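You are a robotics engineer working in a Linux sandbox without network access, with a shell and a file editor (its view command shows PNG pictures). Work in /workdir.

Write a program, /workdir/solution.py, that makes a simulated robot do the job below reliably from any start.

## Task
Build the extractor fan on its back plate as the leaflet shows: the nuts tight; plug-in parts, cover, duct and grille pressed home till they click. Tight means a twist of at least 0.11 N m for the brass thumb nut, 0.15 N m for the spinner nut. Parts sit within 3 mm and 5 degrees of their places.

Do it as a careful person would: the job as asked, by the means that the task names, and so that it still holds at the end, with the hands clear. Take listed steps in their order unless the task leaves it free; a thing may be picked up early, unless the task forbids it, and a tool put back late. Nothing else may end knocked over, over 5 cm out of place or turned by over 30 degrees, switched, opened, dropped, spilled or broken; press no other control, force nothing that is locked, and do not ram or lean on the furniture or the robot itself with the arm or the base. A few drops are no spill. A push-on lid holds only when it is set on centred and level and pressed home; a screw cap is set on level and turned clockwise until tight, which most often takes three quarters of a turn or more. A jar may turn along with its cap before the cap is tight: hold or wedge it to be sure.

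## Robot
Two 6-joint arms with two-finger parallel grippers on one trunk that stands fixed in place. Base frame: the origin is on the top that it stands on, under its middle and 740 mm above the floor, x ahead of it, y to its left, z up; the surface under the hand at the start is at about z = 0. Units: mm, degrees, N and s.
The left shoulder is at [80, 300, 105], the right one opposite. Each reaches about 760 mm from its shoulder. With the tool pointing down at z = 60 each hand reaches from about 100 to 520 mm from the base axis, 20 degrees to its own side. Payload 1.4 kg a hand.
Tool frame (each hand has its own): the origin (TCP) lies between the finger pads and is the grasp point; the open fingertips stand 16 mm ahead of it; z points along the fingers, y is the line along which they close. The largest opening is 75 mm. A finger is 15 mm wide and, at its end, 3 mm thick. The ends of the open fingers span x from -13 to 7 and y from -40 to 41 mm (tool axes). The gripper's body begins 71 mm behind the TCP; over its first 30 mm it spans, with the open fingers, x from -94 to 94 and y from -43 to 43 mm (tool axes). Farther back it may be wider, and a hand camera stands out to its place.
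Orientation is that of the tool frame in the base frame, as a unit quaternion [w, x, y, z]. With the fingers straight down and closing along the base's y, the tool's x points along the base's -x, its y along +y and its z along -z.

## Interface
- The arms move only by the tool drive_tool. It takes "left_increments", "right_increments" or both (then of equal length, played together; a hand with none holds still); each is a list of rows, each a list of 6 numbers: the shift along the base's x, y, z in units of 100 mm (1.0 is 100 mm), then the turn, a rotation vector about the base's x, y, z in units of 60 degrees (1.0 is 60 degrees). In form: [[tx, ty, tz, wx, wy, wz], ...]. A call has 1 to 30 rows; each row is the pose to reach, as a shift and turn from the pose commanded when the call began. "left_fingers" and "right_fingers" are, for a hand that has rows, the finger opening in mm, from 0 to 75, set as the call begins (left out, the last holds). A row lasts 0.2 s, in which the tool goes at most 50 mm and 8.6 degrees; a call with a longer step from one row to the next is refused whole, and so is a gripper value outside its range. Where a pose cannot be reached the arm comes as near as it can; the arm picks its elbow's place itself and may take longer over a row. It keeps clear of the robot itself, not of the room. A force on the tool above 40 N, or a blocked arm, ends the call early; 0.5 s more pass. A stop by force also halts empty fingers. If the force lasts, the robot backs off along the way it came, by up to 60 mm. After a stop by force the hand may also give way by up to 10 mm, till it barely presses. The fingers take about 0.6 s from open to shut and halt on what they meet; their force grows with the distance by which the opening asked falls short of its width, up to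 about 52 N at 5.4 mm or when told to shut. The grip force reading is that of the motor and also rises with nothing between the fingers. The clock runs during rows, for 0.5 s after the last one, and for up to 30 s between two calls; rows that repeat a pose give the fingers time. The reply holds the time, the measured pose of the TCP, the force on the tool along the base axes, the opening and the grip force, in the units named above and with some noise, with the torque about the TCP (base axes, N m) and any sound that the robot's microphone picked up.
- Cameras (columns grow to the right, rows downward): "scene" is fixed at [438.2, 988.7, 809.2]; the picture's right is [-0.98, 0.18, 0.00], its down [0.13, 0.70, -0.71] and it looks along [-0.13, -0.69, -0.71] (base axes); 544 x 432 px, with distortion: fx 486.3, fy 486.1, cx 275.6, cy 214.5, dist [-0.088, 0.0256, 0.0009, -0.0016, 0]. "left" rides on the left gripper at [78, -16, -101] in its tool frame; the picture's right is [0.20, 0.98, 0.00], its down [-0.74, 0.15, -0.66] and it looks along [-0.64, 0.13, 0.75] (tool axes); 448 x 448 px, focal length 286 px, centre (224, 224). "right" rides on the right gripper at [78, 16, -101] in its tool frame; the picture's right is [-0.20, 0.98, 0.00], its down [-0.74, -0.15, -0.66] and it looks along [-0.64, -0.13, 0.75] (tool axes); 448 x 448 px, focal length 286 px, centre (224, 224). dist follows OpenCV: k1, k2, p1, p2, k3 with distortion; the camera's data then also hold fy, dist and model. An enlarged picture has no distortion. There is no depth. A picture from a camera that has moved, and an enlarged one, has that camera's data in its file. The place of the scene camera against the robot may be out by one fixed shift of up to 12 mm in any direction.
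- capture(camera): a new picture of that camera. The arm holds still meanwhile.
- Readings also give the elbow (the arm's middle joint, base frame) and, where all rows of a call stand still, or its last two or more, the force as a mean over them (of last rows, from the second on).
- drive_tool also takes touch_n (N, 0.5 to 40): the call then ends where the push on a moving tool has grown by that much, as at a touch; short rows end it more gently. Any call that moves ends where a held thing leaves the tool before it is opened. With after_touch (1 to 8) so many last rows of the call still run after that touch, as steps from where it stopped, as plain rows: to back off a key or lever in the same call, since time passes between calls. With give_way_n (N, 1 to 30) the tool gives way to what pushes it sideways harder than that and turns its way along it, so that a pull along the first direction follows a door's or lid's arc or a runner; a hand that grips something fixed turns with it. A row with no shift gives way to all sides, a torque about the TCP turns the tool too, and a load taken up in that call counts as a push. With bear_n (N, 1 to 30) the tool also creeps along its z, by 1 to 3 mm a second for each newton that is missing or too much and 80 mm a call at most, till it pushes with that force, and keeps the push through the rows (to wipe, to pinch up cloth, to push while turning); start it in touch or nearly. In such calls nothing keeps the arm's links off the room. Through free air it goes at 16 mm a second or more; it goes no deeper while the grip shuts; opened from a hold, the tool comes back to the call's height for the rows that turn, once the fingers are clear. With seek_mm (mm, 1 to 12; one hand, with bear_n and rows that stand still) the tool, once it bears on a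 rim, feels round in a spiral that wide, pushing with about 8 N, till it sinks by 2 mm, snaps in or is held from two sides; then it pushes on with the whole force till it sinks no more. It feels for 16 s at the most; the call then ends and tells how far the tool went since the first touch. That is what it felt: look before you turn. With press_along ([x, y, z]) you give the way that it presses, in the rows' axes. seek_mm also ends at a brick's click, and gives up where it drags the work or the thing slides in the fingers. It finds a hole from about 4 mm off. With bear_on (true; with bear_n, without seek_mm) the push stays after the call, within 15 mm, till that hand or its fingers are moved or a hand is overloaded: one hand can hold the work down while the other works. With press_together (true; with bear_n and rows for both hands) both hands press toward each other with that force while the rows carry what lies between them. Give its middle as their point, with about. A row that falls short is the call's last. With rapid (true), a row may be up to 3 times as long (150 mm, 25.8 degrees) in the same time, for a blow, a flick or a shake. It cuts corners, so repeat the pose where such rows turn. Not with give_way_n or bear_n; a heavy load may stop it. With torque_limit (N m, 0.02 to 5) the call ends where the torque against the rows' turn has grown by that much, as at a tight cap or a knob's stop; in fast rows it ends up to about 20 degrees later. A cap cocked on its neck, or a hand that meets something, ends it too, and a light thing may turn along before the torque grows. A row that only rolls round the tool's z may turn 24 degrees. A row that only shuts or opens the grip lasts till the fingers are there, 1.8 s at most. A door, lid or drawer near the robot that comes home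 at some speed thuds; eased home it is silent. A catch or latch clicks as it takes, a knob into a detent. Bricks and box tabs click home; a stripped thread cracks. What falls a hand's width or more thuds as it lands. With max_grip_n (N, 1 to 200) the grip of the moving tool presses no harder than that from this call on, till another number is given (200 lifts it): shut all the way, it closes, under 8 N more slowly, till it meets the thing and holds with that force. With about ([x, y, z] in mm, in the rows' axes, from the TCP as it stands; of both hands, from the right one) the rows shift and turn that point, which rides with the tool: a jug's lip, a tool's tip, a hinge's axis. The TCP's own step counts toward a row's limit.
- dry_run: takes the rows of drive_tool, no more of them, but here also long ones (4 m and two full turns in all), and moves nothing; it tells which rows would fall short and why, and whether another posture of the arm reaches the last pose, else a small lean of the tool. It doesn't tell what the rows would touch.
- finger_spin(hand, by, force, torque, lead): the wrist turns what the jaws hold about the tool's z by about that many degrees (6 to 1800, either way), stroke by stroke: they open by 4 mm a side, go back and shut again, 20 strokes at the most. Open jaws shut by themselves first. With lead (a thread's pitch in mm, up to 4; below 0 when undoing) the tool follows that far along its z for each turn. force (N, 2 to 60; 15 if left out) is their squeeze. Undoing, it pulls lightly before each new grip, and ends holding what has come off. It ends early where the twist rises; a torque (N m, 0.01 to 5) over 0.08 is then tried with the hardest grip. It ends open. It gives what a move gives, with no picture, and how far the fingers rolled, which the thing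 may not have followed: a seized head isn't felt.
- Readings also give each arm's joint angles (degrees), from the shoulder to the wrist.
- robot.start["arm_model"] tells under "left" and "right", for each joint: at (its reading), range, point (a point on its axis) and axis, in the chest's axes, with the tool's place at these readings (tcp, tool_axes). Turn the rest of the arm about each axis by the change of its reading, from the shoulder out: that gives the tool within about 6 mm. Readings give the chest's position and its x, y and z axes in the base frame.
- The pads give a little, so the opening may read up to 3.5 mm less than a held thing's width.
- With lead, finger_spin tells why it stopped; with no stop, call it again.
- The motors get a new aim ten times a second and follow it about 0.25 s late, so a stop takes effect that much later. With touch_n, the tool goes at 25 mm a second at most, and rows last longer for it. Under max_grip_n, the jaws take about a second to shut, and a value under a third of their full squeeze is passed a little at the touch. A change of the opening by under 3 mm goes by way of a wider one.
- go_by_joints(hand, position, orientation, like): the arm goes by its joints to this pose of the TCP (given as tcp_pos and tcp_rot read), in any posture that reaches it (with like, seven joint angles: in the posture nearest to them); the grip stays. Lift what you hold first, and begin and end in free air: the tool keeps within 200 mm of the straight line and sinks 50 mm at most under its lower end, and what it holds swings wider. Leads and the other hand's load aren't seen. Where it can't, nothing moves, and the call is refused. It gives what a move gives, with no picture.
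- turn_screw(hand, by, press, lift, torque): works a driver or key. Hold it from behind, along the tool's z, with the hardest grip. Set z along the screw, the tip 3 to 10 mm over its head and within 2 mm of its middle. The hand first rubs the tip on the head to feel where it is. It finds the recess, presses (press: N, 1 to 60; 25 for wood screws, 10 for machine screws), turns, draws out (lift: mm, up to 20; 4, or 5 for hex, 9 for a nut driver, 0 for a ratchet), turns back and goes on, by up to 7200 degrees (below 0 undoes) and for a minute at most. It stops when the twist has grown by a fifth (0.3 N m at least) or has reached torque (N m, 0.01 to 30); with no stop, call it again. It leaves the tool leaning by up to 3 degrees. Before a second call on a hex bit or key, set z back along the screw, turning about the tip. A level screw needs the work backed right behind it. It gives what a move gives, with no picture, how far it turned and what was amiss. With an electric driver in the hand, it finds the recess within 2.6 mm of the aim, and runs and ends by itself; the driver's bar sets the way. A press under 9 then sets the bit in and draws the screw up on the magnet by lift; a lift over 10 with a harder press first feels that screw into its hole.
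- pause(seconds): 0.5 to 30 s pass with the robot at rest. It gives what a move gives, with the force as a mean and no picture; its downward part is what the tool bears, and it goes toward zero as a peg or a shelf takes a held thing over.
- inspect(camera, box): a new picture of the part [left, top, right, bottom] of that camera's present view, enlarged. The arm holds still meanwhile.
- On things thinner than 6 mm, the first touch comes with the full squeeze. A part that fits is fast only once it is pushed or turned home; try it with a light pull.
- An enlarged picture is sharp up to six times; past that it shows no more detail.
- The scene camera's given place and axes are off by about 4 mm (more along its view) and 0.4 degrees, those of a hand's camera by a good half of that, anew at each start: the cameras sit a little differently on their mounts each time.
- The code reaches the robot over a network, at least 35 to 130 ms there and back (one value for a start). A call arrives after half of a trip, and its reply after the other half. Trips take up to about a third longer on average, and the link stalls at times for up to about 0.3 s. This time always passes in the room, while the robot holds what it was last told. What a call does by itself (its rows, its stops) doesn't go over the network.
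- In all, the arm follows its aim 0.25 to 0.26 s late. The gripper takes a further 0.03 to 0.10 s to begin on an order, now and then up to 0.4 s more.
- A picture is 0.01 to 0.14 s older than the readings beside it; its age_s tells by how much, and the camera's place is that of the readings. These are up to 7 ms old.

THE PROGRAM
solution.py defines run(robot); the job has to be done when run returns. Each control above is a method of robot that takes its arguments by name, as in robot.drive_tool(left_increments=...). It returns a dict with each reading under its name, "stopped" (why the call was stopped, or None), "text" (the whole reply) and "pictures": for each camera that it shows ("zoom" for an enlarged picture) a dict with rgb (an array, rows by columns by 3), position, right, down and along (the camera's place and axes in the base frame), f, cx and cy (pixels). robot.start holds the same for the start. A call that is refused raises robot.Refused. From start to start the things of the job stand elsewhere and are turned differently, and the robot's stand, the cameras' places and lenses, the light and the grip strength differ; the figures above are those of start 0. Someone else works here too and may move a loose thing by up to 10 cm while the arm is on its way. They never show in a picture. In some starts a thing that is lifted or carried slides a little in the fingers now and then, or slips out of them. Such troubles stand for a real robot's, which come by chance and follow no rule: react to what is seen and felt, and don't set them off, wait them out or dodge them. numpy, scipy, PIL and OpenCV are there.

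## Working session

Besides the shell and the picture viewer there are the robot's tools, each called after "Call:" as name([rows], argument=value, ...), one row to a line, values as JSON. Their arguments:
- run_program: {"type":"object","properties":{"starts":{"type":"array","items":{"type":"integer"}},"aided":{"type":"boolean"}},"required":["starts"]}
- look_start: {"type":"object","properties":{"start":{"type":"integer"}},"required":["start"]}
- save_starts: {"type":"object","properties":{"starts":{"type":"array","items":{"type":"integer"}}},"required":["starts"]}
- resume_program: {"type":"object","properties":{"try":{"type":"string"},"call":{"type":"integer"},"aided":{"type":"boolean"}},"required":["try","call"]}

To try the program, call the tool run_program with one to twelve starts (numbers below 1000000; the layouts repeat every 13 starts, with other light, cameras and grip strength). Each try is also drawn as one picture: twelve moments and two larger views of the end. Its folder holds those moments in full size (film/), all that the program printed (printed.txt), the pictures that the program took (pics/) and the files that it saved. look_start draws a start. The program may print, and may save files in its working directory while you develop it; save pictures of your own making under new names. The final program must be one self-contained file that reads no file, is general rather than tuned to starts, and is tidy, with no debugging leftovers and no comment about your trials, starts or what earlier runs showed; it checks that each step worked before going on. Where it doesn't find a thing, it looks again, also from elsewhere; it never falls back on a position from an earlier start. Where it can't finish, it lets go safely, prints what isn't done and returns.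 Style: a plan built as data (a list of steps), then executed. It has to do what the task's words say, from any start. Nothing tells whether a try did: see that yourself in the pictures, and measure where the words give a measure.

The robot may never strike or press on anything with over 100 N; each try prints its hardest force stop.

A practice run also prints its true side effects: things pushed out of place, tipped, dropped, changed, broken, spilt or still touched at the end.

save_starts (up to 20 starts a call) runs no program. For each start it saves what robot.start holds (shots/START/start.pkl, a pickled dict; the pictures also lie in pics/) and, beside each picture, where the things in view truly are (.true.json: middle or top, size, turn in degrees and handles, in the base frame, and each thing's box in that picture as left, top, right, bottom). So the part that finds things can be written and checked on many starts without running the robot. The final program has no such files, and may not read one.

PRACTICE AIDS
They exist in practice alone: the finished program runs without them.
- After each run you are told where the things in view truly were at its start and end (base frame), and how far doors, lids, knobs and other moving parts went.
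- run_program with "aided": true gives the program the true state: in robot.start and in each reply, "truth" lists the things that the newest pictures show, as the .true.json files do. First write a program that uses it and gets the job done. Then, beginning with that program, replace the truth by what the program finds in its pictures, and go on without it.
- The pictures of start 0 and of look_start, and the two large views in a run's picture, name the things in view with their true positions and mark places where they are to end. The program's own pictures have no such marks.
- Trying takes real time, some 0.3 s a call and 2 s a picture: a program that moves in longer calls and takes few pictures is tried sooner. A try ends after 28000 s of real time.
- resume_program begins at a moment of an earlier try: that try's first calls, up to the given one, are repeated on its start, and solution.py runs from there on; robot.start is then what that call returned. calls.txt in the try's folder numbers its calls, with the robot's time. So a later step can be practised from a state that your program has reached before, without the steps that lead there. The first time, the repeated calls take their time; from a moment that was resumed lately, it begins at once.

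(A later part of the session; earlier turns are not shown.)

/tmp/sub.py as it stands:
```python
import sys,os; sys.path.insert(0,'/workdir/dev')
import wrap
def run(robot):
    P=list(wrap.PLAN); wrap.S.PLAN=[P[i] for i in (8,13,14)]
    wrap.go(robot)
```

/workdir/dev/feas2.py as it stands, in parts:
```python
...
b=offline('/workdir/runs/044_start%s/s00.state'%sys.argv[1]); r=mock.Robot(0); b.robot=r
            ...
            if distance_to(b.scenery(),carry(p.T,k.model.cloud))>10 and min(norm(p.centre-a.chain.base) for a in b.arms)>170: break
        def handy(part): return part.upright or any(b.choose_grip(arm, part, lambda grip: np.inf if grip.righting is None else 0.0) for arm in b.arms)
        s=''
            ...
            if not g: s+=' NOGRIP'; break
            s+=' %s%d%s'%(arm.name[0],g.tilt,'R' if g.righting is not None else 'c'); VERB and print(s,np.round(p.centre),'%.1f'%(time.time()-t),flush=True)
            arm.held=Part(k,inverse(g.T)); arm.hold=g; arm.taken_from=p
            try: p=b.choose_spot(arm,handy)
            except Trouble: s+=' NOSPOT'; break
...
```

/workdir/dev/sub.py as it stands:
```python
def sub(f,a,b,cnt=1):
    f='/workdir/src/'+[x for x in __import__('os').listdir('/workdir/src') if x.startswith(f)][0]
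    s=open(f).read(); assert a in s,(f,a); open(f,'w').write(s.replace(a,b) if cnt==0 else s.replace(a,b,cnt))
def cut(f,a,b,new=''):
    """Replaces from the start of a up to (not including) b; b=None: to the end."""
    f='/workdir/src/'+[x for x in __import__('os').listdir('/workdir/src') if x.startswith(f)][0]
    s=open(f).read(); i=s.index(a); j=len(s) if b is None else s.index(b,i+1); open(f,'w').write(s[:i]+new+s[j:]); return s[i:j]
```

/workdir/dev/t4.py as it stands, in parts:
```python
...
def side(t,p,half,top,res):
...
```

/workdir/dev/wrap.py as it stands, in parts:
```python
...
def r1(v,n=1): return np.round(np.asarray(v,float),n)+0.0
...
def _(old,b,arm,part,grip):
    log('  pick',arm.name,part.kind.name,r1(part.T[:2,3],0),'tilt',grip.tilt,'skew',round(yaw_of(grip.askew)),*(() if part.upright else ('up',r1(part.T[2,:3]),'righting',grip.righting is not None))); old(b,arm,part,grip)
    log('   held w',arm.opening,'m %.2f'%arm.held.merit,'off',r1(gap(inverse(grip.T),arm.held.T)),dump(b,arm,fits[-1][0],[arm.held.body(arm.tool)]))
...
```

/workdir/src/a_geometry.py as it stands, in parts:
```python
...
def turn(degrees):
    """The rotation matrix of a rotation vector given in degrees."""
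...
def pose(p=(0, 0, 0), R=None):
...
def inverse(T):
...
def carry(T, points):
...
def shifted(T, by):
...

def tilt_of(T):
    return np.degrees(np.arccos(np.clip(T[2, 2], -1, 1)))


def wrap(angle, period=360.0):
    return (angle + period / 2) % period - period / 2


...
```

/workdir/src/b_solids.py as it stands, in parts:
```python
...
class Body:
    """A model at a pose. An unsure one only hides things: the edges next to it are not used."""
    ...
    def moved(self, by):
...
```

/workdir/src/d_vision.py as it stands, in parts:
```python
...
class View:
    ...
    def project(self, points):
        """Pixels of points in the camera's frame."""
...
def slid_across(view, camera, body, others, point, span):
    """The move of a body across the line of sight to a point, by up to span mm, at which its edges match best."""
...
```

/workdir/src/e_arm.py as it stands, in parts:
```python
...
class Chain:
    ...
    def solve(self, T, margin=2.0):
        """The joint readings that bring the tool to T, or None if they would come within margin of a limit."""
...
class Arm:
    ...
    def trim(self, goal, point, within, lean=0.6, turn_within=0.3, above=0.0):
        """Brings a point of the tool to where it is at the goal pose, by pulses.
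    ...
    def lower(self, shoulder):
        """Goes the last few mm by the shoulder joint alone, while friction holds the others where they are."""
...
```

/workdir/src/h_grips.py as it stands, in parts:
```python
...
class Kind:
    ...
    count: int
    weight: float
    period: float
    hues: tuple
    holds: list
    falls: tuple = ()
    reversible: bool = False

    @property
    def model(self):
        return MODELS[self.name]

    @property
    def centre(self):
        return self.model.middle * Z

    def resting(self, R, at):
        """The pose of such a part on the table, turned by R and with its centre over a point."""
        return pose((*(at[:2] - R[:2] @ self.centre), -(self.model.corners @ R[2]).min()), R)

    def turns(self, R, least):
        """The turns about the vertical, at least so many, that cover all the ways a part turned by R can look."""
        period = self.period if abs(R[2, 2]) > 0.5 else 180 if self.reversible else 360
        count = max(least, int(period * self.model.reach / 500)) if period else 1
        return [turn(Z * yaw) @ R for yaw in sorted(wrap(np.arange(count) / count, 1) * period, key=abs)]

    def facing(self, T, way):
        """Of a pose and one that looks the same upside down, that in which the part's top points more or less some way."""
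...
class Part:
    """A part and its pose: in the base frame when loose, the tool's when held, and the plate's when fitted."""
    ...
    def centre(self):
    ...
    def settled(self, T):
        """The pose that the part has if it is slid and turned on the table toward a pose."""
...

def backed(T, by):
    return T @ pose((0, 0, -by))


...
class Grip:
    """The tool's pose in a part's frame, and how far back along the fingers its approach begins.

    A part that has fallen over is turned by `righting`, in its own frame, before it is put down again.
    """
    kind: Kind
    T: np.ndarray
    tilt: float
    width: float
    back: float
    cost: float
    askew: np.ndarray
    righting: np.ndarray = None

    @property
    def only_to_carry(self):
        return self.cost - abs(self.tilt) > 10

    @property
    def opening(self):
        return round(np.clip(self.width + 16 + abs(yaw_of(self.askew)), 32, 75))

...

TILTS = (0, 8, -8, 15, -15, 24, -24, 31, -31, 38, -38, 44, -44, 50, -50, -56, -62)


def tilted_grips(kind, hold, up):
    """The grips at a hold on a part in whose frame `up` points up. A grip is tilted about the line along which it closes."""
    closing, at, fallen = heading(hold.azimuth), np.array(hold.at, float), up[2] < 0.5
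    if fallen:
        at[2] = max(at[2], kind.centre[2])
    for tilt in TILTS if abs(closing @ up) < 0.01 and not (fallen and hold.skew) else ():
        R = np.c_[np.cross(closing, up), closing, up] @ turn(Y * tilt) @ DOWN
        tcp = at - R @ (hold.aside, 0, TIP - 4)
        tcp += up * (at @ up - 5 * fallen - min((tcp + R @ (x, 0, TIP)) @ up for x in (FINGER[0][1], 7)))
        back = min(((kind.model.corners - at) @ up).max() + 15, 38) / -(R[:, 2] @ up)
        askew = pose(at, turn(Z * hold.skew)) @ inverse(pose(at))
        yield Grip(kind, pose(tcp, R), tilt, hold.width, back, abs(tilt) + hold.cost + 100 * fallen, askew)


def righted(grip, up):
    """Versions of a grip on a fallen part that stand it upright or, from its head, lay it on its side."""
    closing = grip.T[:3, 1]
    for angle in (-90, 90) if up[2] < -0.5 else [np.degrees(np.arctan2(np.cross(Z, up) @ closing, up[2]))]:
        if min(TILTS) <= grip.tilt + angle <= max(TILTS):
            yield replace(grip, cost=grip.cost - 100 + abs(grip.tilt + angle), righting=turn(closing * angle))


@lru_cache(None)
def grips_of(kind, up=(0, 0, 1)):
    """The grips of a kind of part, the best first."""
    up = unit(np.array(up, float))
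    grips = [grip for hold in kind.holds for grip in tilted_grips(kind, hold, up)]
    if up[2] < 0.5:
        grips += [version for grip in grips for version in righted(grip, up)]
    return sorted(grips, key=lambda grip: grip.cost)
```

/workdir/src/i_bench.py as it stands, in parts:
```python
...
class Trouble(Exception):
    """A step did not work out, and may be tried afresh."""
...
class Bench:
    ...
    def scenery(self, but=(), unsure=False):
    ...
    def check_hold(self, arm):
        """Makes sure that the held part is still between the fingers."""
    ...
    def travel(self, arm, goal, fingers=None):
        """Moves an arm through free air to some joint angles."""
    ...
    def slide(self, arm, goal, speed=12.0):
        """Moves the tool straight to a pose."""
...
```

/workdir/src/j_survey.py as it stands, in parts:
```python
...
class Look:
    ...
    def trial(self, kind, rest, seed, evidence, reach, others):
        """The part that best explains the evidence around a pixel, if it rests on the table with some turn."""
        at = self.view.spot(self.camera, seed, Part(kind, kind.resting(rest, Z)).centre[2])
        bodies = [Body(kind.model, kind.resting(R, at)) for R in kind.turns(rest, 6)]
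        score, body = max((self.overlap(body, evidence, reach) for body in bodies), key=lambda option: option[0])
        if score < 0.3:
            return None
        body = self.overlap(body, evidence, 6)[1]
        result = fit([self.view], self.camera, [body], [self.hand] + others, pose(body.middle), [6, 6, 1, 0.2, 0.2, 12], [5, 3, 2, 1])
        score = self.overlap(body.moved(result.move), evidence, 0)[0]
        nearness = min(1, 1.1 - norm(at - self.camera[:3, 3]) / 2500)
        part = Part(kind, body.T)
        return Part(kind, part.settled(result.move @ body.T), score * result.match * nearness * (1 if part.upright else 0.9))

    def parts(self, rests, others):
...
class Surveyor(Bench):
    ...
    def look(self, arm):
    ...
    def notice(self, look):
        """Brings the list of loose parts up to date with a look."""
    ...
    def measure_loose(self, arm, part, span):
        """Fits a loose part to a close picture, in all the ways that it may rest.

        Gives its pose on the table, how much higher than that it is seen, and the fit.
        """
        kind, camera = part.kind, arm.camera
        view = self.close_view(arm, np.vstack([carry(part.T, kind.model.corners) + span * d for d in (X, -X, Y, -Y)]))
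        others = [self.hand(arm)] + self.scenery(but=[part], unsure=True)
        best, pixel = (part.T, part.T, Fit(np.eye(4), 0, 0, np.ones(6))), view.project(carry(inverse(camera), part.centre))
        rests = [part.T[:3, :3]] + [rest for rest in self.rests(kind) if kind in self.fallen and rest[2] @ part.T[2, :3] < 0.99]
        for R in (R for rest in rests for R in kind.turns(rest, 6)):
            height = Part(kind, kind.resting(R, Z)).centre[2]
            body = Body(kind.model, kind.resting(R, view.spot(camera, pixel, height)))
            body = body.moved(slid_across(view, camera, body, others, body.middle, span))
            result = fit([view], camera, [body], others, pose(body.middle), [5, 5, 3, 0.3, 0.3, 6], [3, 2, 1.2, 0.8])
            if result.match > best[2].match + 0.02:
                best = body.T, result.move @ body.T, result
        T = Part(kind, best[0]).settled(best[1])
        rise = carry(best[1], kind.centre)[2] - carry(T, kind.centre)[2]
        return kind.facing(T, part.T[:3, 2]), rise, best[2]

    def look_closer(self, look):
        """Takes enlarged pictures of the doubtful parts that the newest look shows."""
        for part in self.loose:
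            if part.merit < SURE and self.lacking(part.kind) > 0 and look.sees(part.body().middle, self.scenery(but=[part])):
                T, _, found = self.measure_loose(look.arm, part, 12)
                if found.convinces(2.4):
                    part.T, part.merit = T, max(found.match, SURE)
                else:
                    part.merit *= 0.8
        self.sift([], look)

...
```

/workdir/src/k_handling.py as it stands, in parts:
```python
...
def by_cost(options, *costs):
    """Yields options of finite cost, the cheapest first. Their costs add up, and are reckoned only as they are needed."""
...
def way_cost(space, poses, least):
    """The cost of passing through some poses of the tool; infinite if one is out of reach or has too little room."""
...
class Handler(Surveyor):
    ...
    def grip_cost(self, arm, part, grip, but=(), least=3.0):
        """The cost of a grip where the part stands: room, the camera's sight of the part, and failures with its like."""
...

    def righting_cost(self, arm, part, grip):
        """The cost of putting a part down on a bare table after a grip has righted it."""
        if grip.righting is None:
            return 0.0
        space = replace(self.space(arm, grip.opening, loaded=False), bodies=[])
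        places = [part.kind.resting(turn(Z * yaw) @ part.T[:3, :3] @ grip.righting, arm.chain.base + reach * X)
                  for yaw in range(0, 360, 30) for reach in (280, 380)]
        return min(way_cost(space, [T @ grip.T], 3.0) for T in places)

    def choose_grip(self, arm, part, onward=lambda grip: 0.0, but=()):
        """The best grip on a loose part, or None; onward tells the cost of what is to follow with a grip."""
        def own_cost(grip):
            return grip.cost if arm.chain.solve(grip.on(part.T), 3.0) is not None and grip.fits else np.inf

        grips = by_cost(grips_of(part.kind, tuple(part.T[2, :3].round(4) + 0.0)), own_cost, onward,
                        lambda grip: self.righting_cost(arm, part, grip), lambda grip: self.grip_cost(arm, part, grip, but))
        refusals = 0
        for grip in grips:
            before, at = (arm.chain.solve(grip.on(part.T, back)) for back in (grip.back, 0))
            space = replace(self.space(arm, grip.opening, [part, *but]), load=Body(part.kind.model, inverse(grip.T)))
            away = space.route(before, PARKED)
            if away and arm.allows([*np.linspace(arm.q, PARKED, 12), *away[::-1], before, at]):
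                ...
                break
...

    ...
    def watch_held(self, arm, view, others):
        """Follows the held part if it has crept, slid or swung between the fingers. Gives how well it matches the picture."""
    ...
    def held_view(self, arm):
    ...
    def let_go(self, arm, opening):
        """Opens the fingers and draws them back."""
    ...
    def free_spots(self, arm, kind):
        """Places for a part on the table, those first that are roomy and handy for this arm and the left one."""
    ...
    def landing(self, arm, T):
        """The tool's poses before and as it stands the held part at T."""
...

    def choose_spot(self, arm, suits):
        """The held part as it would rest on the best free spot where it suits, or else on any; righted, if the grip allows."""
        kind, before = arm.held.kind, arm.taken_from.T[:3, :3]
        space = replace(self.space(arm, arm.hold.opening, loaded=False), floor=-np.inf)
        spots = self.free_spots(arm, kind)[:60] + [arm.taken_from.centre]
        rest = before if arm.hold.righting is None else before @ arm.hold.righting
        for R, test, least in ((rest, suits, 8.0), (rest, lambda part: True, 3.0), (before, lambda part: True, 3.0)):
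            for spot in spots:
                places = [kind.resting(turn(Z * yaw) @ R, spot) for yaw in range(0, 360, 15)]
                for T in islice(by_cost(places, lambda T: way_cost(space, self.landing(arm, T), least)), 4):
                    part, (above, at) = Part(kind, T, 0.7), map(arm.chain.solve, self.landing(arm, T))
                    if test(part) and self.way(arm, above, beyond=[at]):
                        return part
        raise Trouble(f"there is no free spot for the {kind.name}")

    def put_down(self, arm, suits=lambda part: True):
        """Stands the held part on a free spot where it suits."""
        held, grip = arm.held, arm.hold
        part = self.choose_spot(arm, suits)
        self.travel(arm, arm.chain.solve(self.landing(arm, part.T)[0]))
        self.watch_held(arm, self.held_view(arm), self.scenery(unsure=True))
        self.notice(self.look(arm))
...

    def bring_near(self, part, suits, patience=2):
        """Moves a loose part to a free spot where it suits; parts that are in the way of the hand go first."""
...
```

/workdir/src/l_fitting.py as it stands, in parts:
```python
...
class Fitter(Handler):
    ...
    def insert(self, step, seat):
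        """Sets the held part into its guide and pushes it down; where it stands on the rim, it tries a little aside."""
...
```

```bash
cd /workdir; cat > /tmp/e3.py <<'E'
import sys; sys.path.insert(0,'/workdir/dev')
from sub import sub,cut
cut('k_','    def righting_cost(','    def choose_grip(')
sub('k_',''', own_cost, onward,
                        lambda grip: self.righting_cost(arm, part, grip), lambda grip: self.grip_cost(arm, part, grip, but))
''',''', own_cost, onward,
                        lambda grip: self.grip_cost(arm, part, grip, but))
''')
sub('k_','grips_of(part.kind, tuple(part.T[2, :3].round(4) + 0.0))','grips_of(part.kind, tuple(part.up.round(4) + 0.0))')
cut('a_','def tilt_of(','def wrap(','''def levelled(R, up):
    """The rotation nearest to R that makes a vector point up."""
    return Rotation.align_vectors([Z], [R @ up])[0].as_matrix() @ R


''')
cut('h_','    @property\n    def upright(','def backed(','''    @property
    def up(self):
        """The way up, in the part's own frame."""
        return self.T[2, :3]

    @property
    def upright(self):
        return self.up[2] > 0.5


''')
sub('h_','''    def turns(self, R, least):''','''    def settled(self, T, up):
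        """The pose on the table that is nearest to T and has some way up."""
        return self.resting(levelled(T[:3, :3], up), carry(T, self.centre))

    def turns(self, R, least):''')
sub('h_','''    A part that has fallen over is turned by `righting`, in its own frame, before it is put down again.
''','''    The part is put down again with the vector `lands` of its frame pointing up, and comes to rest with `ends` so.
''')
sub('h_','''    righting: np.ndarray = None
''','''    lands: np.ndarray
    ends: np.ndarray
''')
sub('h_','100 * fallen, askew)','100 * fallen, askew, up, up)')
cut('h_','def righted(','@lru_cache(None)\ndef grips_of','''def righted(grip):
    """Versions of a grip that tip a fallen part far enough to rock onto its foot or, from its head, onto its side."""
    closing, up = grip.T[:3, 1], grip.lands
    for angle in (-90, 90) if up[2] < -0.5 else [np.degrees(np.arctan2(np.cross(Z, up) @ closing, up[2]))]:
        by = np.clip(grip.tilt + angle, *LOW_TILTS) - grip.tilt
        if by * np.sign(angle) >= np.ptp(LOW_TILTS):
            yield replace(grip, cost=grip.cost - 80, lands=up @ turn(closing * by), ends=up @ turn(closing * angle))


''')
sub('h_','righted(grip, up)]','righted(grip)]')
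sub('h_','''-56, -62)
''','''-56, -62)
LOW_TILTS = (-44, 31)  # Beyond these the hand's body meets the table when the fingertips are near it.
''')
sub('j_','''        part = Part(kind, body.T)
        return Part(kind, part.settled(result.move @ body.T), score * result.match * nearness * (1 if part.upright else 0.9))
''','''        return Part(kind, kind.settled(result.move @ body.T, rest[2]), score * result.match * nearness * (0.9 + 0.1 * max(rest[2, 2], 0)))
''')
cut('j_','        best, pixel = (part.T','    def look_closer(','''        best, pixel = (part.T, 0.0, Fit(np.eye(4), 0, 0, np.ones(6))), view.project(carry(inverse(camera), part.centre))
        rests = [part.T[:3, :3]] + [rest for rest in self.rests(kind) if kind in self.fallen and rest[2] @ part.up < 0.99]
        for R in (R for rest in rests for R in kind.turns(rest, 6)):
            height = Part(kind, kind.resting(R, Z)).centre[2]
            body = Body(kind.model, kind.resting(R, view.spot(camera, pixel, height)))
            body = body.moved(slid_across(view, camera, body, others, body.middle, span))
            spin = 6 if kind.period or abs(R[2, 2]) < 0.5 else 0.01
            result = fit([view], camera, [body], others, pose(body.middle), [5, 5, 3, 0.3, 0.3, spin], [3, 2, 1.2, 0.8])
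            if result.match > best[2].match + 0.02:
                seen = Part(kind, result.move @ body.T)
                best = kind.facing(kind.settled(seen.T, R[2]), part.T[:3, 2]), seen.centre[2] - height, result
        return best

''')
cut('k_','    def choose_spot(','    def put_down(','''    def choose_spot(self, arm, suits):
        """The pose in which to let the held part go: on the best free spot where it then suits, or else on any."""
        kind, grip, before = arm.held.kind, arm.hold, arm.taken_from
        space = replace(self.space(arm, grip.opening, loaded=False), floor=-np.inf)
        spots, R = self.free_spots(arm, kind)[:60] + [before.centre], levelled(before.T[:3, :3], grip.lands)
        for R, test, least in ((R, suits, 8.0), (R, bool, 3.0), (before.T[:3, :3], bool, 3.0)):
            for spot in spots:
                places = [kind.resting(turn(Z * yaw) @ R, spot) for yaw in range(0, 360, 15)]
                places = by_cost(places, lambda T: way_cost(space, self.landing(arm, T), least))
                for T in islice(places, 4 if R[2, 2] > 0.5 else None):
                    above, at = map(arm.chain.solve, self.landing(arm, T))
                    if test(self.released(arm, T)) and self.way(arm, above, beyond=[at]):
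                        return T
        raise Trouble(f"there is no free spot for the {kind.name}")

    def released(self, arm, T):
        """The held part as it comes to rest when it is let go at a pose."""
        up = max(arm.hold.ends, arm.taken_from.up, key=lambda up: up @ T[2, :3])
        return Part(arm.held.kind, arm.held.kind.settled(T, up), 0.7)

''')
cut('k_','    def put_down(','    def bring_near(','''    def put_down(self, arm, suits=bool):
        """Sets the held part down on a free spot where it suits. Gives the part as it rests there."""
        held, grip = arm.held, arm.hold
        T = self.choose_spot(arm, suits)
        self.travel(arm, arm.chain.solve(self.landing(arm, T)[0]))
        self.watch_held(arm, self.held_view(arm), self.scenery(unsure=True))
        self.notice(self.look(arm))
        goal = self.landing(arm, T)[1]
        if way_cost(replace(self.space(arm, grip.opening), floor=-np.inf), [goal], 1.0) == np.inf:
            raise Trouble(f"the spot for the {held.kind.name} will not do")
        self.slide(arm, shifted(goal, Z * 3))
        arm.lower(arm.trim(shifted(goal, -2 * Z), held.T[:3, 3], 3.0, lean=1.0, turn_within=3.0, above=5.0))
        self.check_hold(arm)
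        part = self.released(arm, arm.tool @ held.T)
        self.loose.append(part)
        self.let_go(arm, grip.opening)
        return part

''')
sub('l_','np.inf if grip.righting is None else 0.0','0.0 if grip.ends @ part.up < 0.5 else np.inf')
s=open('/workdir/dev/wrap.py').read().replace("'righting',grip.righting is not None","'->',r1(grip.ends)"); open('/workdir/dev/wrap.py','w').write(s)
s=open('/workdir/dev/feas2.py').read().replace("np.inf if grip.righting is None else 0.0","0.0 if grip.ends @ part.up < 0.5 else np.inf").replace("g.righting is not None","g.ends@p.up<.5").replace("try: p=b.choose_spot(arm,handy)","try: p=b.released(arm,b.choose_spot(arm,handy))"); open('/workdir/dev/feas2.py','w').write(s)
E
python /tmp/e3.py; python -c "import scipy; print(scipy.__version__)"; cd dev;  (timeout 300 python feas2.py 45 grommet thumb_nut motor duct > /tmp/f1.txt 2>&1 &  timeout 300 python feas2.py 46 damp_sensor capacitor spinner_nut > /tmp/f2.txt 2>&1; wait); cat /tmp/f1.txt /tmp/f2.txt
```

```text
1.16.1
grommet [90.  0.  0.] 10s l31R | l-44R | l0c r-44R | l0c l-44R | r-44R | r31R | l31R | l0c r-44R | r31R | l-24c r-44R
thumb_nut [90.  0.  0.] 9s r-44R | l0c l-44R | l-44R | l0c l-44R | NOGRIP! | l-44R | NOGRIP! | r0c l31R | r0c l31R | l31R
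thumb_nut [180.   0.   0.] 20s l31R l31R | l31R l31R | r-44R l-44R | r31R l-44R | l31R l31R | l31R l31R | r31R l-44R | l31R l31R | l31R l31R | l31R l31R
motor [112.   0.   0.] 8s r0c r-44R | r31R | r31R | l31R | l0c r-44R | l0c l-44R | l-44R | NOGRIP! | NOGRIP! | l0c l-44R
duct [90.  0.  0.] 4s NOGRIP! | r50R | l50R | NOGRIP! | l50R | NOGRIP! | NOGRIP! | r50R | r50R | NOGRIP!
damp_sensor [90.  0.  0.] 7s l31R | r-24c l-44R | l0c l31R | l31R | l31R | r-44R | l0c l-44R | l-44R | l0c l31R | l0c l-44R
damp_sensor [ 0. 90.  0.] 6s l-44R | l31R | r8c r-44R | l-44R | l0c l31R | l-44R | r-44R | l-44R | l-44R | l-44R
damp_sensor [180.   0.   0.] 12s l31R l31R | l31R l31R | r-8c l31R l31R | l31R l31R | r31R l-44R | l31R l31R | r31R l-44R | l31R l31R | l31R l31R | l31R l31R
capacitor [90.  0.  0.] 9s r31R | l31R | l31R | l0c l31R | l31R | l0c l-44R | r0c r-44R | l-44R | l0c l-44R | l0c l31R
capacitor [180.   0.   0.] 18s r31R l-44R | l31R l31R | r31R l-44R | l31R l31R | r31R l-44R | l31R l31R | l31R l31R | l31R l31R | l31R l31R | l31R l31R
spinner_nut [90.  0.  0.] 8s l31R | l0c l31R | r-8c l-44R | l-44R | l-44R | l31R | l-44R | r0c r-44R | l31R | r0c l-44R
spinner_nut [180.   0.   0.] 15s l31R l31R | l31R l31R | l31R l31R | l31R l31R | l31R l31R | l31R l31R | l31R l31R | l31R l31R | l31R l31R | l31R l31R
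```

```bash
cd /workdir; ls; wc -l src/*.py; cat dev/build.py; cat solution.py; ls runs | tail -15
```

```text
backup
dev
mos.py
pics
runs
shots
solution.py
src
start0
   114 src/a_geometry.py
   190 src/b_solids.py
    97 src/c_models.py
   223 src/d_vision.py
   302 src/e_arm.py
    77 src/f_gauge.py
   113 src/g_room.py
   196 src/h_grips.py
   118 src/i_bench.py
   377 src/j_survey.py
   257 src/k_handling.py
   386 src/l_fitting.py
    31 src/m_plan.py
  2481 total
import sys; sys.path.insert(0,'/workdir/dev'); import lib
open('/workdir/solution.py','w').write(lib.source())
import sys; sys.path.insert(0,'/workdir/dev')
import wrap
def run(robot):
    wrap.go(robot)
041_start37
042_start37
043_start30
044_start38
044_start39
044_start40
044_start41
044_start42
044_start44
044_start45
044_start46
044_start47
044_start48
044_start49
044_start50
```

```bash
cd /workdir; cat src/j_survey.py
```

```text
# ---------------------------------------------------------------------------------------------- finding things

LEAFLET_FACE = np.array([(x, -96.5 + 151.5 * s, 265 * s) for x in range(-205, 206, 10) for s in np.linspace(0.01, 0.99, 30)])
LIKELY, SURE = 0.3, 0.5


@dataclass(eq=False)
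class Look:
    """A wide picture of the table, with the posture of the robot as it was taken."""
    arm: Arm
    q: np.ndarray
    opening: float
    balls: np.ndarray
    view: View = None

    @property
    def camera(self):
        return self.arm.chain.camera(self.q)

    @property
    def hand(self):
        return Body(hand_model(round(self.opening)), self.arm.chain.tool(self.q), unsure=True)

    def hidden(self, bodies, rays):
        """For rays from the camera, whether the robot or one of the bodies is in the way."""
        eye = self.camera[:3, 3]
        to_balls = self.balls[:, :3] - eye
        along = rays @ to_balls.T
        return ((cast([self.hand] + bodies, eye, rays)[2] >= 0)
                | ((along > 0) & (norm(to_balls) ** 2 - along ** 2 < (self.balls[:, 3] + 8) ** 2)).any(1))

    def sees(self, point, bodies):
        """Whether a point is in plain sight."""
        local = carry(inverse(self.camera), point)
        return norm(local[:2]) < 0.72 * local[2] and not self.hidden(bodies, unit(point - self.camera[:3, 3])[None])[0]

    def shows(self, bodies):
        """How well each cell of the table is shown."""
        shown = clearness(self.camera)
        near = np.flatnonzero(shown)
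        shown[near] *= np.where(self.hidden(bodies, unit(CELLS[near] - self.camera[:3, 3])), 0.1, 1)
        return shown

    def unexplained(self, bodies):
        """A mask of the pixels that show neither the robot nor one of the bodies."""
        grid = np.mgrid[1.5:WIDE_SIZE:4, 1.5:WIDE_SIZE:4].T
        hidden = self.hidden(bodies, self.view.rays(grid.reshape(-1, 2)) @ self.camera[:3, :3].T).reshape(grid.shape[:2])
        return cv2.dilate(np.kron(hidden, np.ones((4, 4))), np.ones((7, 7))) == 0

    def evidence(self, hues, unexplained):
        """A picture that is 1 where one of some hues shows, -1 where the bare table shows, and 0 elsewhere."""
        masks = self.view.hues
        return (sum(masks[hue] for hue in hues) - masks["table"].astype(int)).astype(np.float32) * unexplained

    def bare(self, body, unexplained):
        """The share of a body in whose place the picture shows the bare table."""
        local = carry(inverse(self.camera) @ body.T, body.model.cloud)
        pixels = self.view.project(local)
        pixels = pixels[self.view.holds(pixels) & (local[:, 2] > 20)].round().astype(int)
        size = 2 * int(5 * self.view.f / norm(local.mean(0))) + 3
        table = cv2.erode(self.view.hues["table"].astype(np.uint8), np.ones((size, size))) & unexplained
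        return table[pixels[:, 1], pixels[:, 0]].sum() / len(local)

    def overlap(self, body, evidence, reach):
        """Slides a body's shape over the evidence by up to reach pixels. Gives the best agreement, and the body there."""
        view, camera = self.view, self.camera
        local = carry(inverse(camera) @ body.T, body.model.corners)
        pixels = view.project(local).clip(-40, WIDE_SIZE + 40)
        step = max(1.0, np.ptp(pixels, axis=0).max() / 40)
        pad, size = int(reach / step), (np.ptp(pixels, axis=0) / step).astype(int) + 10
        grid = pixels.min(0) + step * (np.mgrid[-pad:size[0] + pad, -pad:size[1] + pad].T - 4)
        own = grid[pad:pad + size[1], pad:pad + size[0]]
        inside = cast([body], camera[:3, 3], view.rays(own.reshape(-1, 2)) @ camera[:3, :3].T)[2].reshape(size[::-1]) >= 0
        if local[:, 2].min() < 20 or not inside.any():
            return 0.0, body
        near, far = (cv2.dilate(inside.astype(np.float32), np.ones((n, n))) for n in (3, 7))
        shape = inside / inside.sum() - (far - near) / max((far - near).sum(), 1)
        scores = cv2.matchTemplate((view.sample(grid, evidence) * view.holds(grid)).astype(np.float32),
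                                   shape.astype(np.float32), cv2.TM_CCORR)
        _, score, _, best = cv2.minMaxLoc(scores)
        at = view.project(carry(inverse(camera), body.middle)) + step * (np.array(best) - pad)
        return score / 2, body.moved(pose(view.spot(camera, at, body.middle[2]) - body.middle))

    def trial(self, kind, rest, seed, evidence, reach, others):
        """The part that best explains the evidence around a pixel, if it rests on the table with some turn."""
        at = self.view.spot(self.camera, seed, Part(kind, kind.resting(rest, Z)).centre[2])
        bodies = [Body(kind.model, kind.resting(R, at)) for R in kind.turns(rest, 6)]
        score, body = max((self.overlap(body, evidence, reach) for body in bodies), key=lambda option: option[0])
        if score < 0.3:
            return None
        body = self.overlap(body, evidence, 6)[1]
        result = fit([self.view], self.camera, [body], [self.hand] + others, pose(body.middle), [6, 6, 1, 0.2, 0.2, 12], [5, 3, 2, 1])
        score = self.overlap(body.moved(result.move), evidence, 0)[0]
        nearness = min(1, 1.1 - norm(at - self.camera[:3, 3]) / 2500)
        return Part(kind, kind.settled(result.move @ body.T, rest[2]), score * result.match * nearness * (0.9 + 0.1 * max(rest[2, 2], 0)))

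    def parts(self, rests, others):
        """Parts that may be in this picture besides the other bodies; rests gives the turns that each kind may have."""
        camera, unexplained = self.camera, self.unexplained(others)
        for kind in rests:
            evidence = self.evidence(kind.hues, unexplained)
            for patch in patches(cv2.morphologyEx((evidence > 0).astype(np.uint8), cv2.MORPH_OPEN, np.ones((2, 2))), 25):
                spots = self.view.spot(camera, patch, kind.model.middle[2])
                near = (norm(spots - camera[:3, 3]) < 620) & (abs(spots - CELLS.mean(0)) < np.ptp(CELLS, axis=0) / 2 + 40).all(1)
                if near.sum() < 25:
                    continue
                width = self.view.f * kind.bulk / np.median(carry(inverse(camera), spots[near])[:, 2])
                if not 0.3 < near.sum() / width ** 2 < (5 if kind.bulk < 40 else 20):
                    continue
                reach = max(width / 2, 10)
                tiles = np.unique((patch[near] - patch[near].min(0)) // int(3.5 * reach), axis=0, return_inverse=True)[1].ravel()
                for tile, rest in product(np.flatnonzero(np.bincount(tiles) > 0.25 * width ** 2), rests[kind]):
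                    part = self.trial(kind, rest, patch[near][tiles == tile].mean(0), evidence, reach, others)
                    if part:
                        yield part

    def leaflets(self):
        """Poses of the leaflet that the straight borders of the bare table suggest."""
        view, camera = self.view, self.camera
        table = cv2.morphologyEx(view.hues["table"].astype(np.uint8), cv2.MORPH_OPEN, np.ones((5, 5)))
        for contour in cv2.findContours(table, cv2.RETR_LIST, cv2.CHAIN_APPROX_NONE)[0]:
            corners = cv2.approxPolyDP(contour, 2.5, True)[:, 0]
            for ends in zip(corners, np.roll(corners, -1, 0)):
                a, b = sorted(view.spot(camera, np.array(ends), 0), key=lambda p: -np.arctan2(*(p - camera[:3, 3])[1::-1]))
                if norm(ends[0] - ends[1]) > 35 and 50 < norm(b - a) < 470 and view.holds(np.mean(ends, 0), 5):
                    for corner, x in ((a, -210), (b, 210)):
                        yield standing(*corner[:2], np.degrees(np.arctan2(*(b - a)[1::-1]))) @ standing(-x, 96.5)

    def printed(self, others, leaflets):
        """For each pose of the leaflet, how much of the picture shows print on its face, less what shows none."""
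        blue = tone(self.view.smooth[..., 2])
        busy = cv2.blur(abs(blue - cv2.blur(blue, (7, 7))), (15, 15)) > 0.03
        evidence = np.where(self.view.hues["table"], -2, np.where(busy, 1, -0.5)) * self.unexplained(others)
        local = np.array([carry(inverse(self.camera) @ T, LEAFLET_FACE) for T in leaflets])
        pixels, facing = self.view.project(local), unit(np.cross(local[:, 1] - local[:, 0], local[:, -1] - local[:, 0]))
        size = np.maximum(0, (local * facing[:, None]).sum(-1)) * 300 ** 2 / norm(local) ** 3
        return (self.view.sample(pixels, evidence.astype(np.float32)) * size * self.view.holds(pixels) * (local[..., 2] > 20)).mean(1)


def gaze(chain, target, yaw, pitch, lean, distance):
    """Joint angles at which the camera sees a target from a distance, in the part of its picture above the fingers."""
    out = target - chain.base
    R = turn(Z * np.degrees(np.arctan2(out[1], out[0]))) @ turn(-Y * pitch) @ turn(X * lean) @ turn(Z * yaw) @ DOWN
    return chain.solve(pose(target - R @ carry(chain.mount, distance * unit(np.array([0, -0.45, 1.0]))), R), 4.0)


@lru_cache(None)
def lookouts(name):
    """Postures from which an arm can look over the table, and how well each one shows each cell."""
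    chain, postures, shown = Chain(name, FLAW_MEAN), [], []
    for azimuth, r, z, tilt, yaw in product(range(-75, 91, 15), (200, 270, 350, 430, 510), (160, 240), (0, 15, 30, 45), (-100, -50, 0, 50, 100)):
        azimuth *= -chain.side
        q = chain.solve(pose(chain.base + r * heading(azimuth) + z * Z, turn(Z * azimuth) @ turn(-Y * tilt) @ turn(Z * yaw) @ DOWN), 5.0)
        if q is not None:
            postures.append(q)
            shown.append(clearness(chain.camera(q)))
    return np.array(postures), np.array(shown)


def clearness(camera):
    """How well a hand's camera shows each cell of the table: near, from above, and clear of the fingers."""
    local = carry(inverse(camera), CELLS)
    u, v = (local[:, :2] / np.maximum(local[:, 2:], 1)).T
    steep = (camera[2, 3] - CELLS[:, 2]) / norm(local)
    return ((abs(u) < 0.7) & (v > -0.7) & (v < 0.75 * abs(u) - 0.1) & (v < 0.35)) * np.clip(
        np.minimum((640 - norm(local)) / 340, (steep - 0.35) / 0.3), 0, 1)


class Surveyor(Bench):
    """Finds the things on the table, and the flaws of the arms."""

    def __init__(self, robot):
        super().__init__(robot)
        self.looks = []

    def outlook(self, arm, q, opening):
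        other = self.other(arm)
        return Look(arm, q, opening, np.vstack([arm_balls(other.chain, other.q), arm_balls(arm.chain, q)[10:]]))

    def look(self, arm):
        look = replace(self.outlook(arm, arm.q, arm.opening), view=arm.picture())
        self.looks.append(look)
        self.unseen *= 1 - 0.85 * look.shows(self.scenery())
        return look

    def interest(self):
        """How much each cell is worth a look: where a part may be, and most where one has been seen badly."""
        reach = np.min([norm(CELLS - arm.chain.base) for arm in self.arms], 0)
        chance = np.clip((780 - reach) / 100, 0, 1)
        if self.plate is not None:
            chance *= 0.1 + around(self.plate[:3, 3], 300)
        taken = self.scenery(but=[part for part in self.loose if part.merit < SURE])
        chance *= np.min([body.model.distance(carry(inverse(body.T), CELLS - 6 * Z)) for body in taken], 0) > 8
        return self.unseen * (chance + sum(150 * (1 - part.merit) ** 4 * around(part.T[:3, 3], 25) for part in self.loose))

    def look_around(self, interest, arms):
        """Looks from the free posture that shows most of the cells of interest and has not been used lately."""
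        options = []
        for arm in arms:
            postures, shown = lookouts(arm.name)
            ease = 1 / (1 + abs(postures - arm.q).max(1) / 300)
            for look in self.looks:
                ease *= (look.arm is not arm) | (abs(postures - look.q).max(1) > 20)
            space = self.space(arm)
            for k in islice((k for k in np.argsort(-ease * (shown @ interest)) if space.free(postures[k], 30, 100)), 25):
                options.append((ease[k] * self.outlook(arm, postures[k], 10).shows(self.scenery()) @ interest, arm, postures[k]))
        for _, arm, q in sorted(options, key=lambda option: -option[0]):
            if self.way(arm, q):
                self.travel(arm, q, None if arm.held else 10)
                return self.look(arm)
        raise Trouble("there is no place to look from")

    def lacking(self, kind):
        """How many parts of a kind are neither fitted, nor held, nor seen well."""
        sure = [part for part in self.loose if part.merit >= SURE] + self.fitted + [arm.held for arm in self.arms if arm.held]
        return kind.count - sum(part.kind is kind for part in sure)

    def rests(self, kind):
        """The turns with which a part of a kind may rest on the table."""
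        return [np.eye(3)] + [turn(fall) for fall in kind.falls if kind in self.fallen]

    def notice(self, look):
        """Brings the list of loose parts up to date with a look."""
        others = self.fixtures() + self.assembly(True) + [arm.held.body(arm.tool, True) for arm in self.arms if arm.held]
        unexplained = look.unexplained(others)
        for part in self.loose:
            bare = look.bare(part.body(), unexplained)
            if part.merit >= SURE > part.merit * (1 - bare) ** 2:
                self.unseen = np.maximum(self.unseen, 3 * around(part.T[:3, 3], 70))
            part.merit *= (1 - bare) ** 2
        kinds = [kind for kind in KINDS.values() if sum(part.kind is kind for part in self.fitted) < kind.count]
        self.sift(list(look.parts({kind: self.rests(kind) for kind in kinds}, others)), look)
        others += [part.body(unsure=True) for part in self.loose if part.merit >= SURE]
        self.sift(list(look.parts({kind: self.rests(kind) for kind in kinds if self.lacking(kind) > 0}, others)), look)

    def sift(self, found, look):
        """Keeps those of the known and the newly found parts that no better one clashes with."""
        old, self.loose, eye = self.loose, [], look.camera[:3, 3]
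        for part in sorted(old + found, key=lambda part: -part.merit):
            body, better = part.body(), [other.body() for other in self.loose]
            twins = [other for other in self.loose if other.kind is part.kind and norm(other.centre - part.centre) < part.kind.bulk / 2]
            if part.merit < LIKELY or twins or distance_to(better, carry(body.T, body.model.cloud)) < 0:
                continue
            if part in old or part.merit > 0.7 or cast(better, eye, unit(body.middle - eye)[None])[2][0] < 0:
                self.loose.append(part)

    def measure_loose(self, arm, part, span):
        """Fits a loose part to a close picture, in all the ways that it may rest.

        Gives its pose on the table, how much higher than that it is seen, and the fit.
        """
        kind, camera = part.kind, arm.camera
        view = self.close_view(arm, np.vstack([carry(part.T, kind.model.corners) + span * d for d in (X, -X, Y, -Y)]))
        others = [self.hand(arm)] + self.scenery(but=[part], unsure=True)
        best, pixel = (part.T, 0.0, Fit(np.eye(4), 0, 0, np.ones(6))), view.project(carry(inverse(camera), part.centre))
        rests = [part.T[:3, :3]] + [rest for rest in self.rests(kind) if kind in self.fallen and rest[2] @ part.up < 0.99]
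        for R in (R for rest in rests for R in kind.turns(rest, 6)):
            height = Part(kind, kind.resting(R, Z)).centre[2]
            body = Body(kind.model, kind.resting(R, view.spot(camera, pixel, height)))
            body = body.moved(slid_across(view, camera, body, others, body.middle, span))
            spin = 6 if kind.period or abs(R[2, 2]) < 0.5 else 0.01
            result = fit([view], camera, [body], others, pose(body.middle), [5, 5, 3, 0.3, 0.3, spin], [3, 2, 1.2, 0.8])
            if result.match > best[2].match + 0.02:
                seen = Part(kind, result.move @ body.T)
                best = kind.facing(kind.settled(seen.T, R[2]), part.T[:3, 2]), seen.centre[2] - height, result
        return best

    def look_closer(self, look):
        """Takes enlarged pictures of the doubtful parts that the newest look shows."""
        for part in self.loose:
            if part.merit < SURE and self.lacking(part.kind) > 0 and look.sees(part.body().middle, self.scenery(but=[part])):
                T, _, found = self.measure_loose(look.arm, part, 12)
                if found.convinces(2.4):
                    part.T, part.merit = T, max(found.match, SURE)
                else:
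                    part.merit *= 0.8
        self.sift([], look)

    def search(self, wanted, tries):
        """Looks around, so many times at the most, for as long as something is wanted."""
        for _ in range(tries):
            if not wanted():
                break
            look = self.look_around(self.interest(), self.arms)
            self.notice(look)
            self.look_closer(look)

    def find(self, kind):
        """The loose parts of a kind, the one that was seen best first."""
        def found():
            return sorted((part for part in self.loose if part.kind is kind and part.merit >= SURE), key=lambda part: -part.merit)

        self.search(lambda: not found(), 4)
        if not found():
            self.fallen.setdefault(kind, Z)
        self.search(lambda: not found(), 30)
        for part in found():
            part.T = kind.facing(part.T, self.fallen.get(kind, Z))
        return found()

    def find_leaflet(self):
        """Puts the leaflet where all looks so far agree with it best, if they show enough of it."""
        self.leaflet = None
        leaflets = [T for look in self.looks for T in look.leaflets() if 450 < T[0, 3] < 950]
        if leaflets:
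            merits = sum(look.printed(self.scenery(unsure=True), leaflets) for look in self.looks)
            if merits.max() > 0.3:
                self.leaflet = leaflets[merits.argmax()]

    def sight_plate(self, look):
        """Adds a picture to those that gauge its arm, if it shows the plate."""
        found = acquire_plate(look.view, look.camera, look.arm.chain.mount, look.opening, self.gauge.plate)
        if found:
            self.gauge.sightings.append(Sighting(look.arm, look.q, found[0], found[1].spread, found[1].match))
            self.gauge.solve()
            self.plate = self.gauge.plate

    def viewpoints(self, arm, target):
        """Free postures from which an arm's camera looks down at a point."""
        space = self.space(arm)
        ways = product((0, -35, 35, -70, 70, -100, 100), (0, 15, 30, 45), (0, -20, 20), (220, 280, 340))
        return [q for q in (gaze(arm.chain, target, *way) for way in ways)
                if space.free(q, 30, 60) and unit(arm.chain.camera(q)[:3, 3] - target)[2] > 0.55]

    def calibrate(self, arm, wanted):
        """Looks at the plate from postures that differ as much as they can."""
        options = self.viewpoints(arm, carry(self.plate, (25, 0, DECK)))
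        for _ in range(wanted + 5):
            taken = [s.q for s in self.gauge.sightings if s.arm is arm]
            if len(taken) >= wanted or not options:
                break
            novelty = [min(norm((q - old) * (1, 1, 1, 1, 1.5, 0.5)) for old in taken or [arm.q]) for q in options]
            q = options.pop(np.argmax(novelty))
            if self.way(arm, q):
                self.travel(arm, q)
                self.sight_plate(self.look(arm))

    def draw_in(self):
        """Lifts the hands from where they start, and parks them."""
        for arm in self.arms:
            arm.anchor()
            arm.follow([self.space(arm).raised(arm.q, 140, 300), PARKED], fingers=10)

    def known_table(self):
        """The part of the table that lies between the things on it."""
        points = [body.T[:3, 3] for body in self.scenery(but=[part for part in self.loose if part.merit < SURE])]
        points += list(carry(self.plate, PLATE.solids[0].corners))
        return Hull([(x, y, z) for x, y, _ in points for z in (-100, 0)], TABLE, step=99)

    def survey(self):
        """Finds the plate, the leaflet and the parts, keeping out of the room that has not been seen yet."""
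        for _ in range(25):
            if self.plate is None:
                self.sight_plate(self.look_around(self.interest() * (0.2 + around(400 * X, 200)), self.arms))
        if self.plate is None:
            raise Stuck("the back plate is not to be seen")
        for arm in self.arms:
            self.park(self.other(arm))
            self.calibrate(arm, 3)
        for _ in range(8):
            self.find_leaflet()
            if self.leaflet is not None:
                break
            self.look_around(self.interest() * (CELLS[:, 0] > 450), self.arms)
        self.unknown = [LOW_AIR]
        for arm, views in ((self.right, 5), (self.left, 6)):
            self.park(self.other(arm))
            self.calibrate(arm, views)
        self.find_leaflet()
        for look in self.looks:
            self.notice(look)
        self.unseen = np.prod([1 - 0.85 * look.shows(self.scenery()) for look in self.looks], 0)
        self.looks = deque(self.looks, 12)
        self.search(lambda: any(self.lacking(kind) > 0 for kind in KINDS.values()), 20)
        self.unknown, self.table = [], self.known_table()
```

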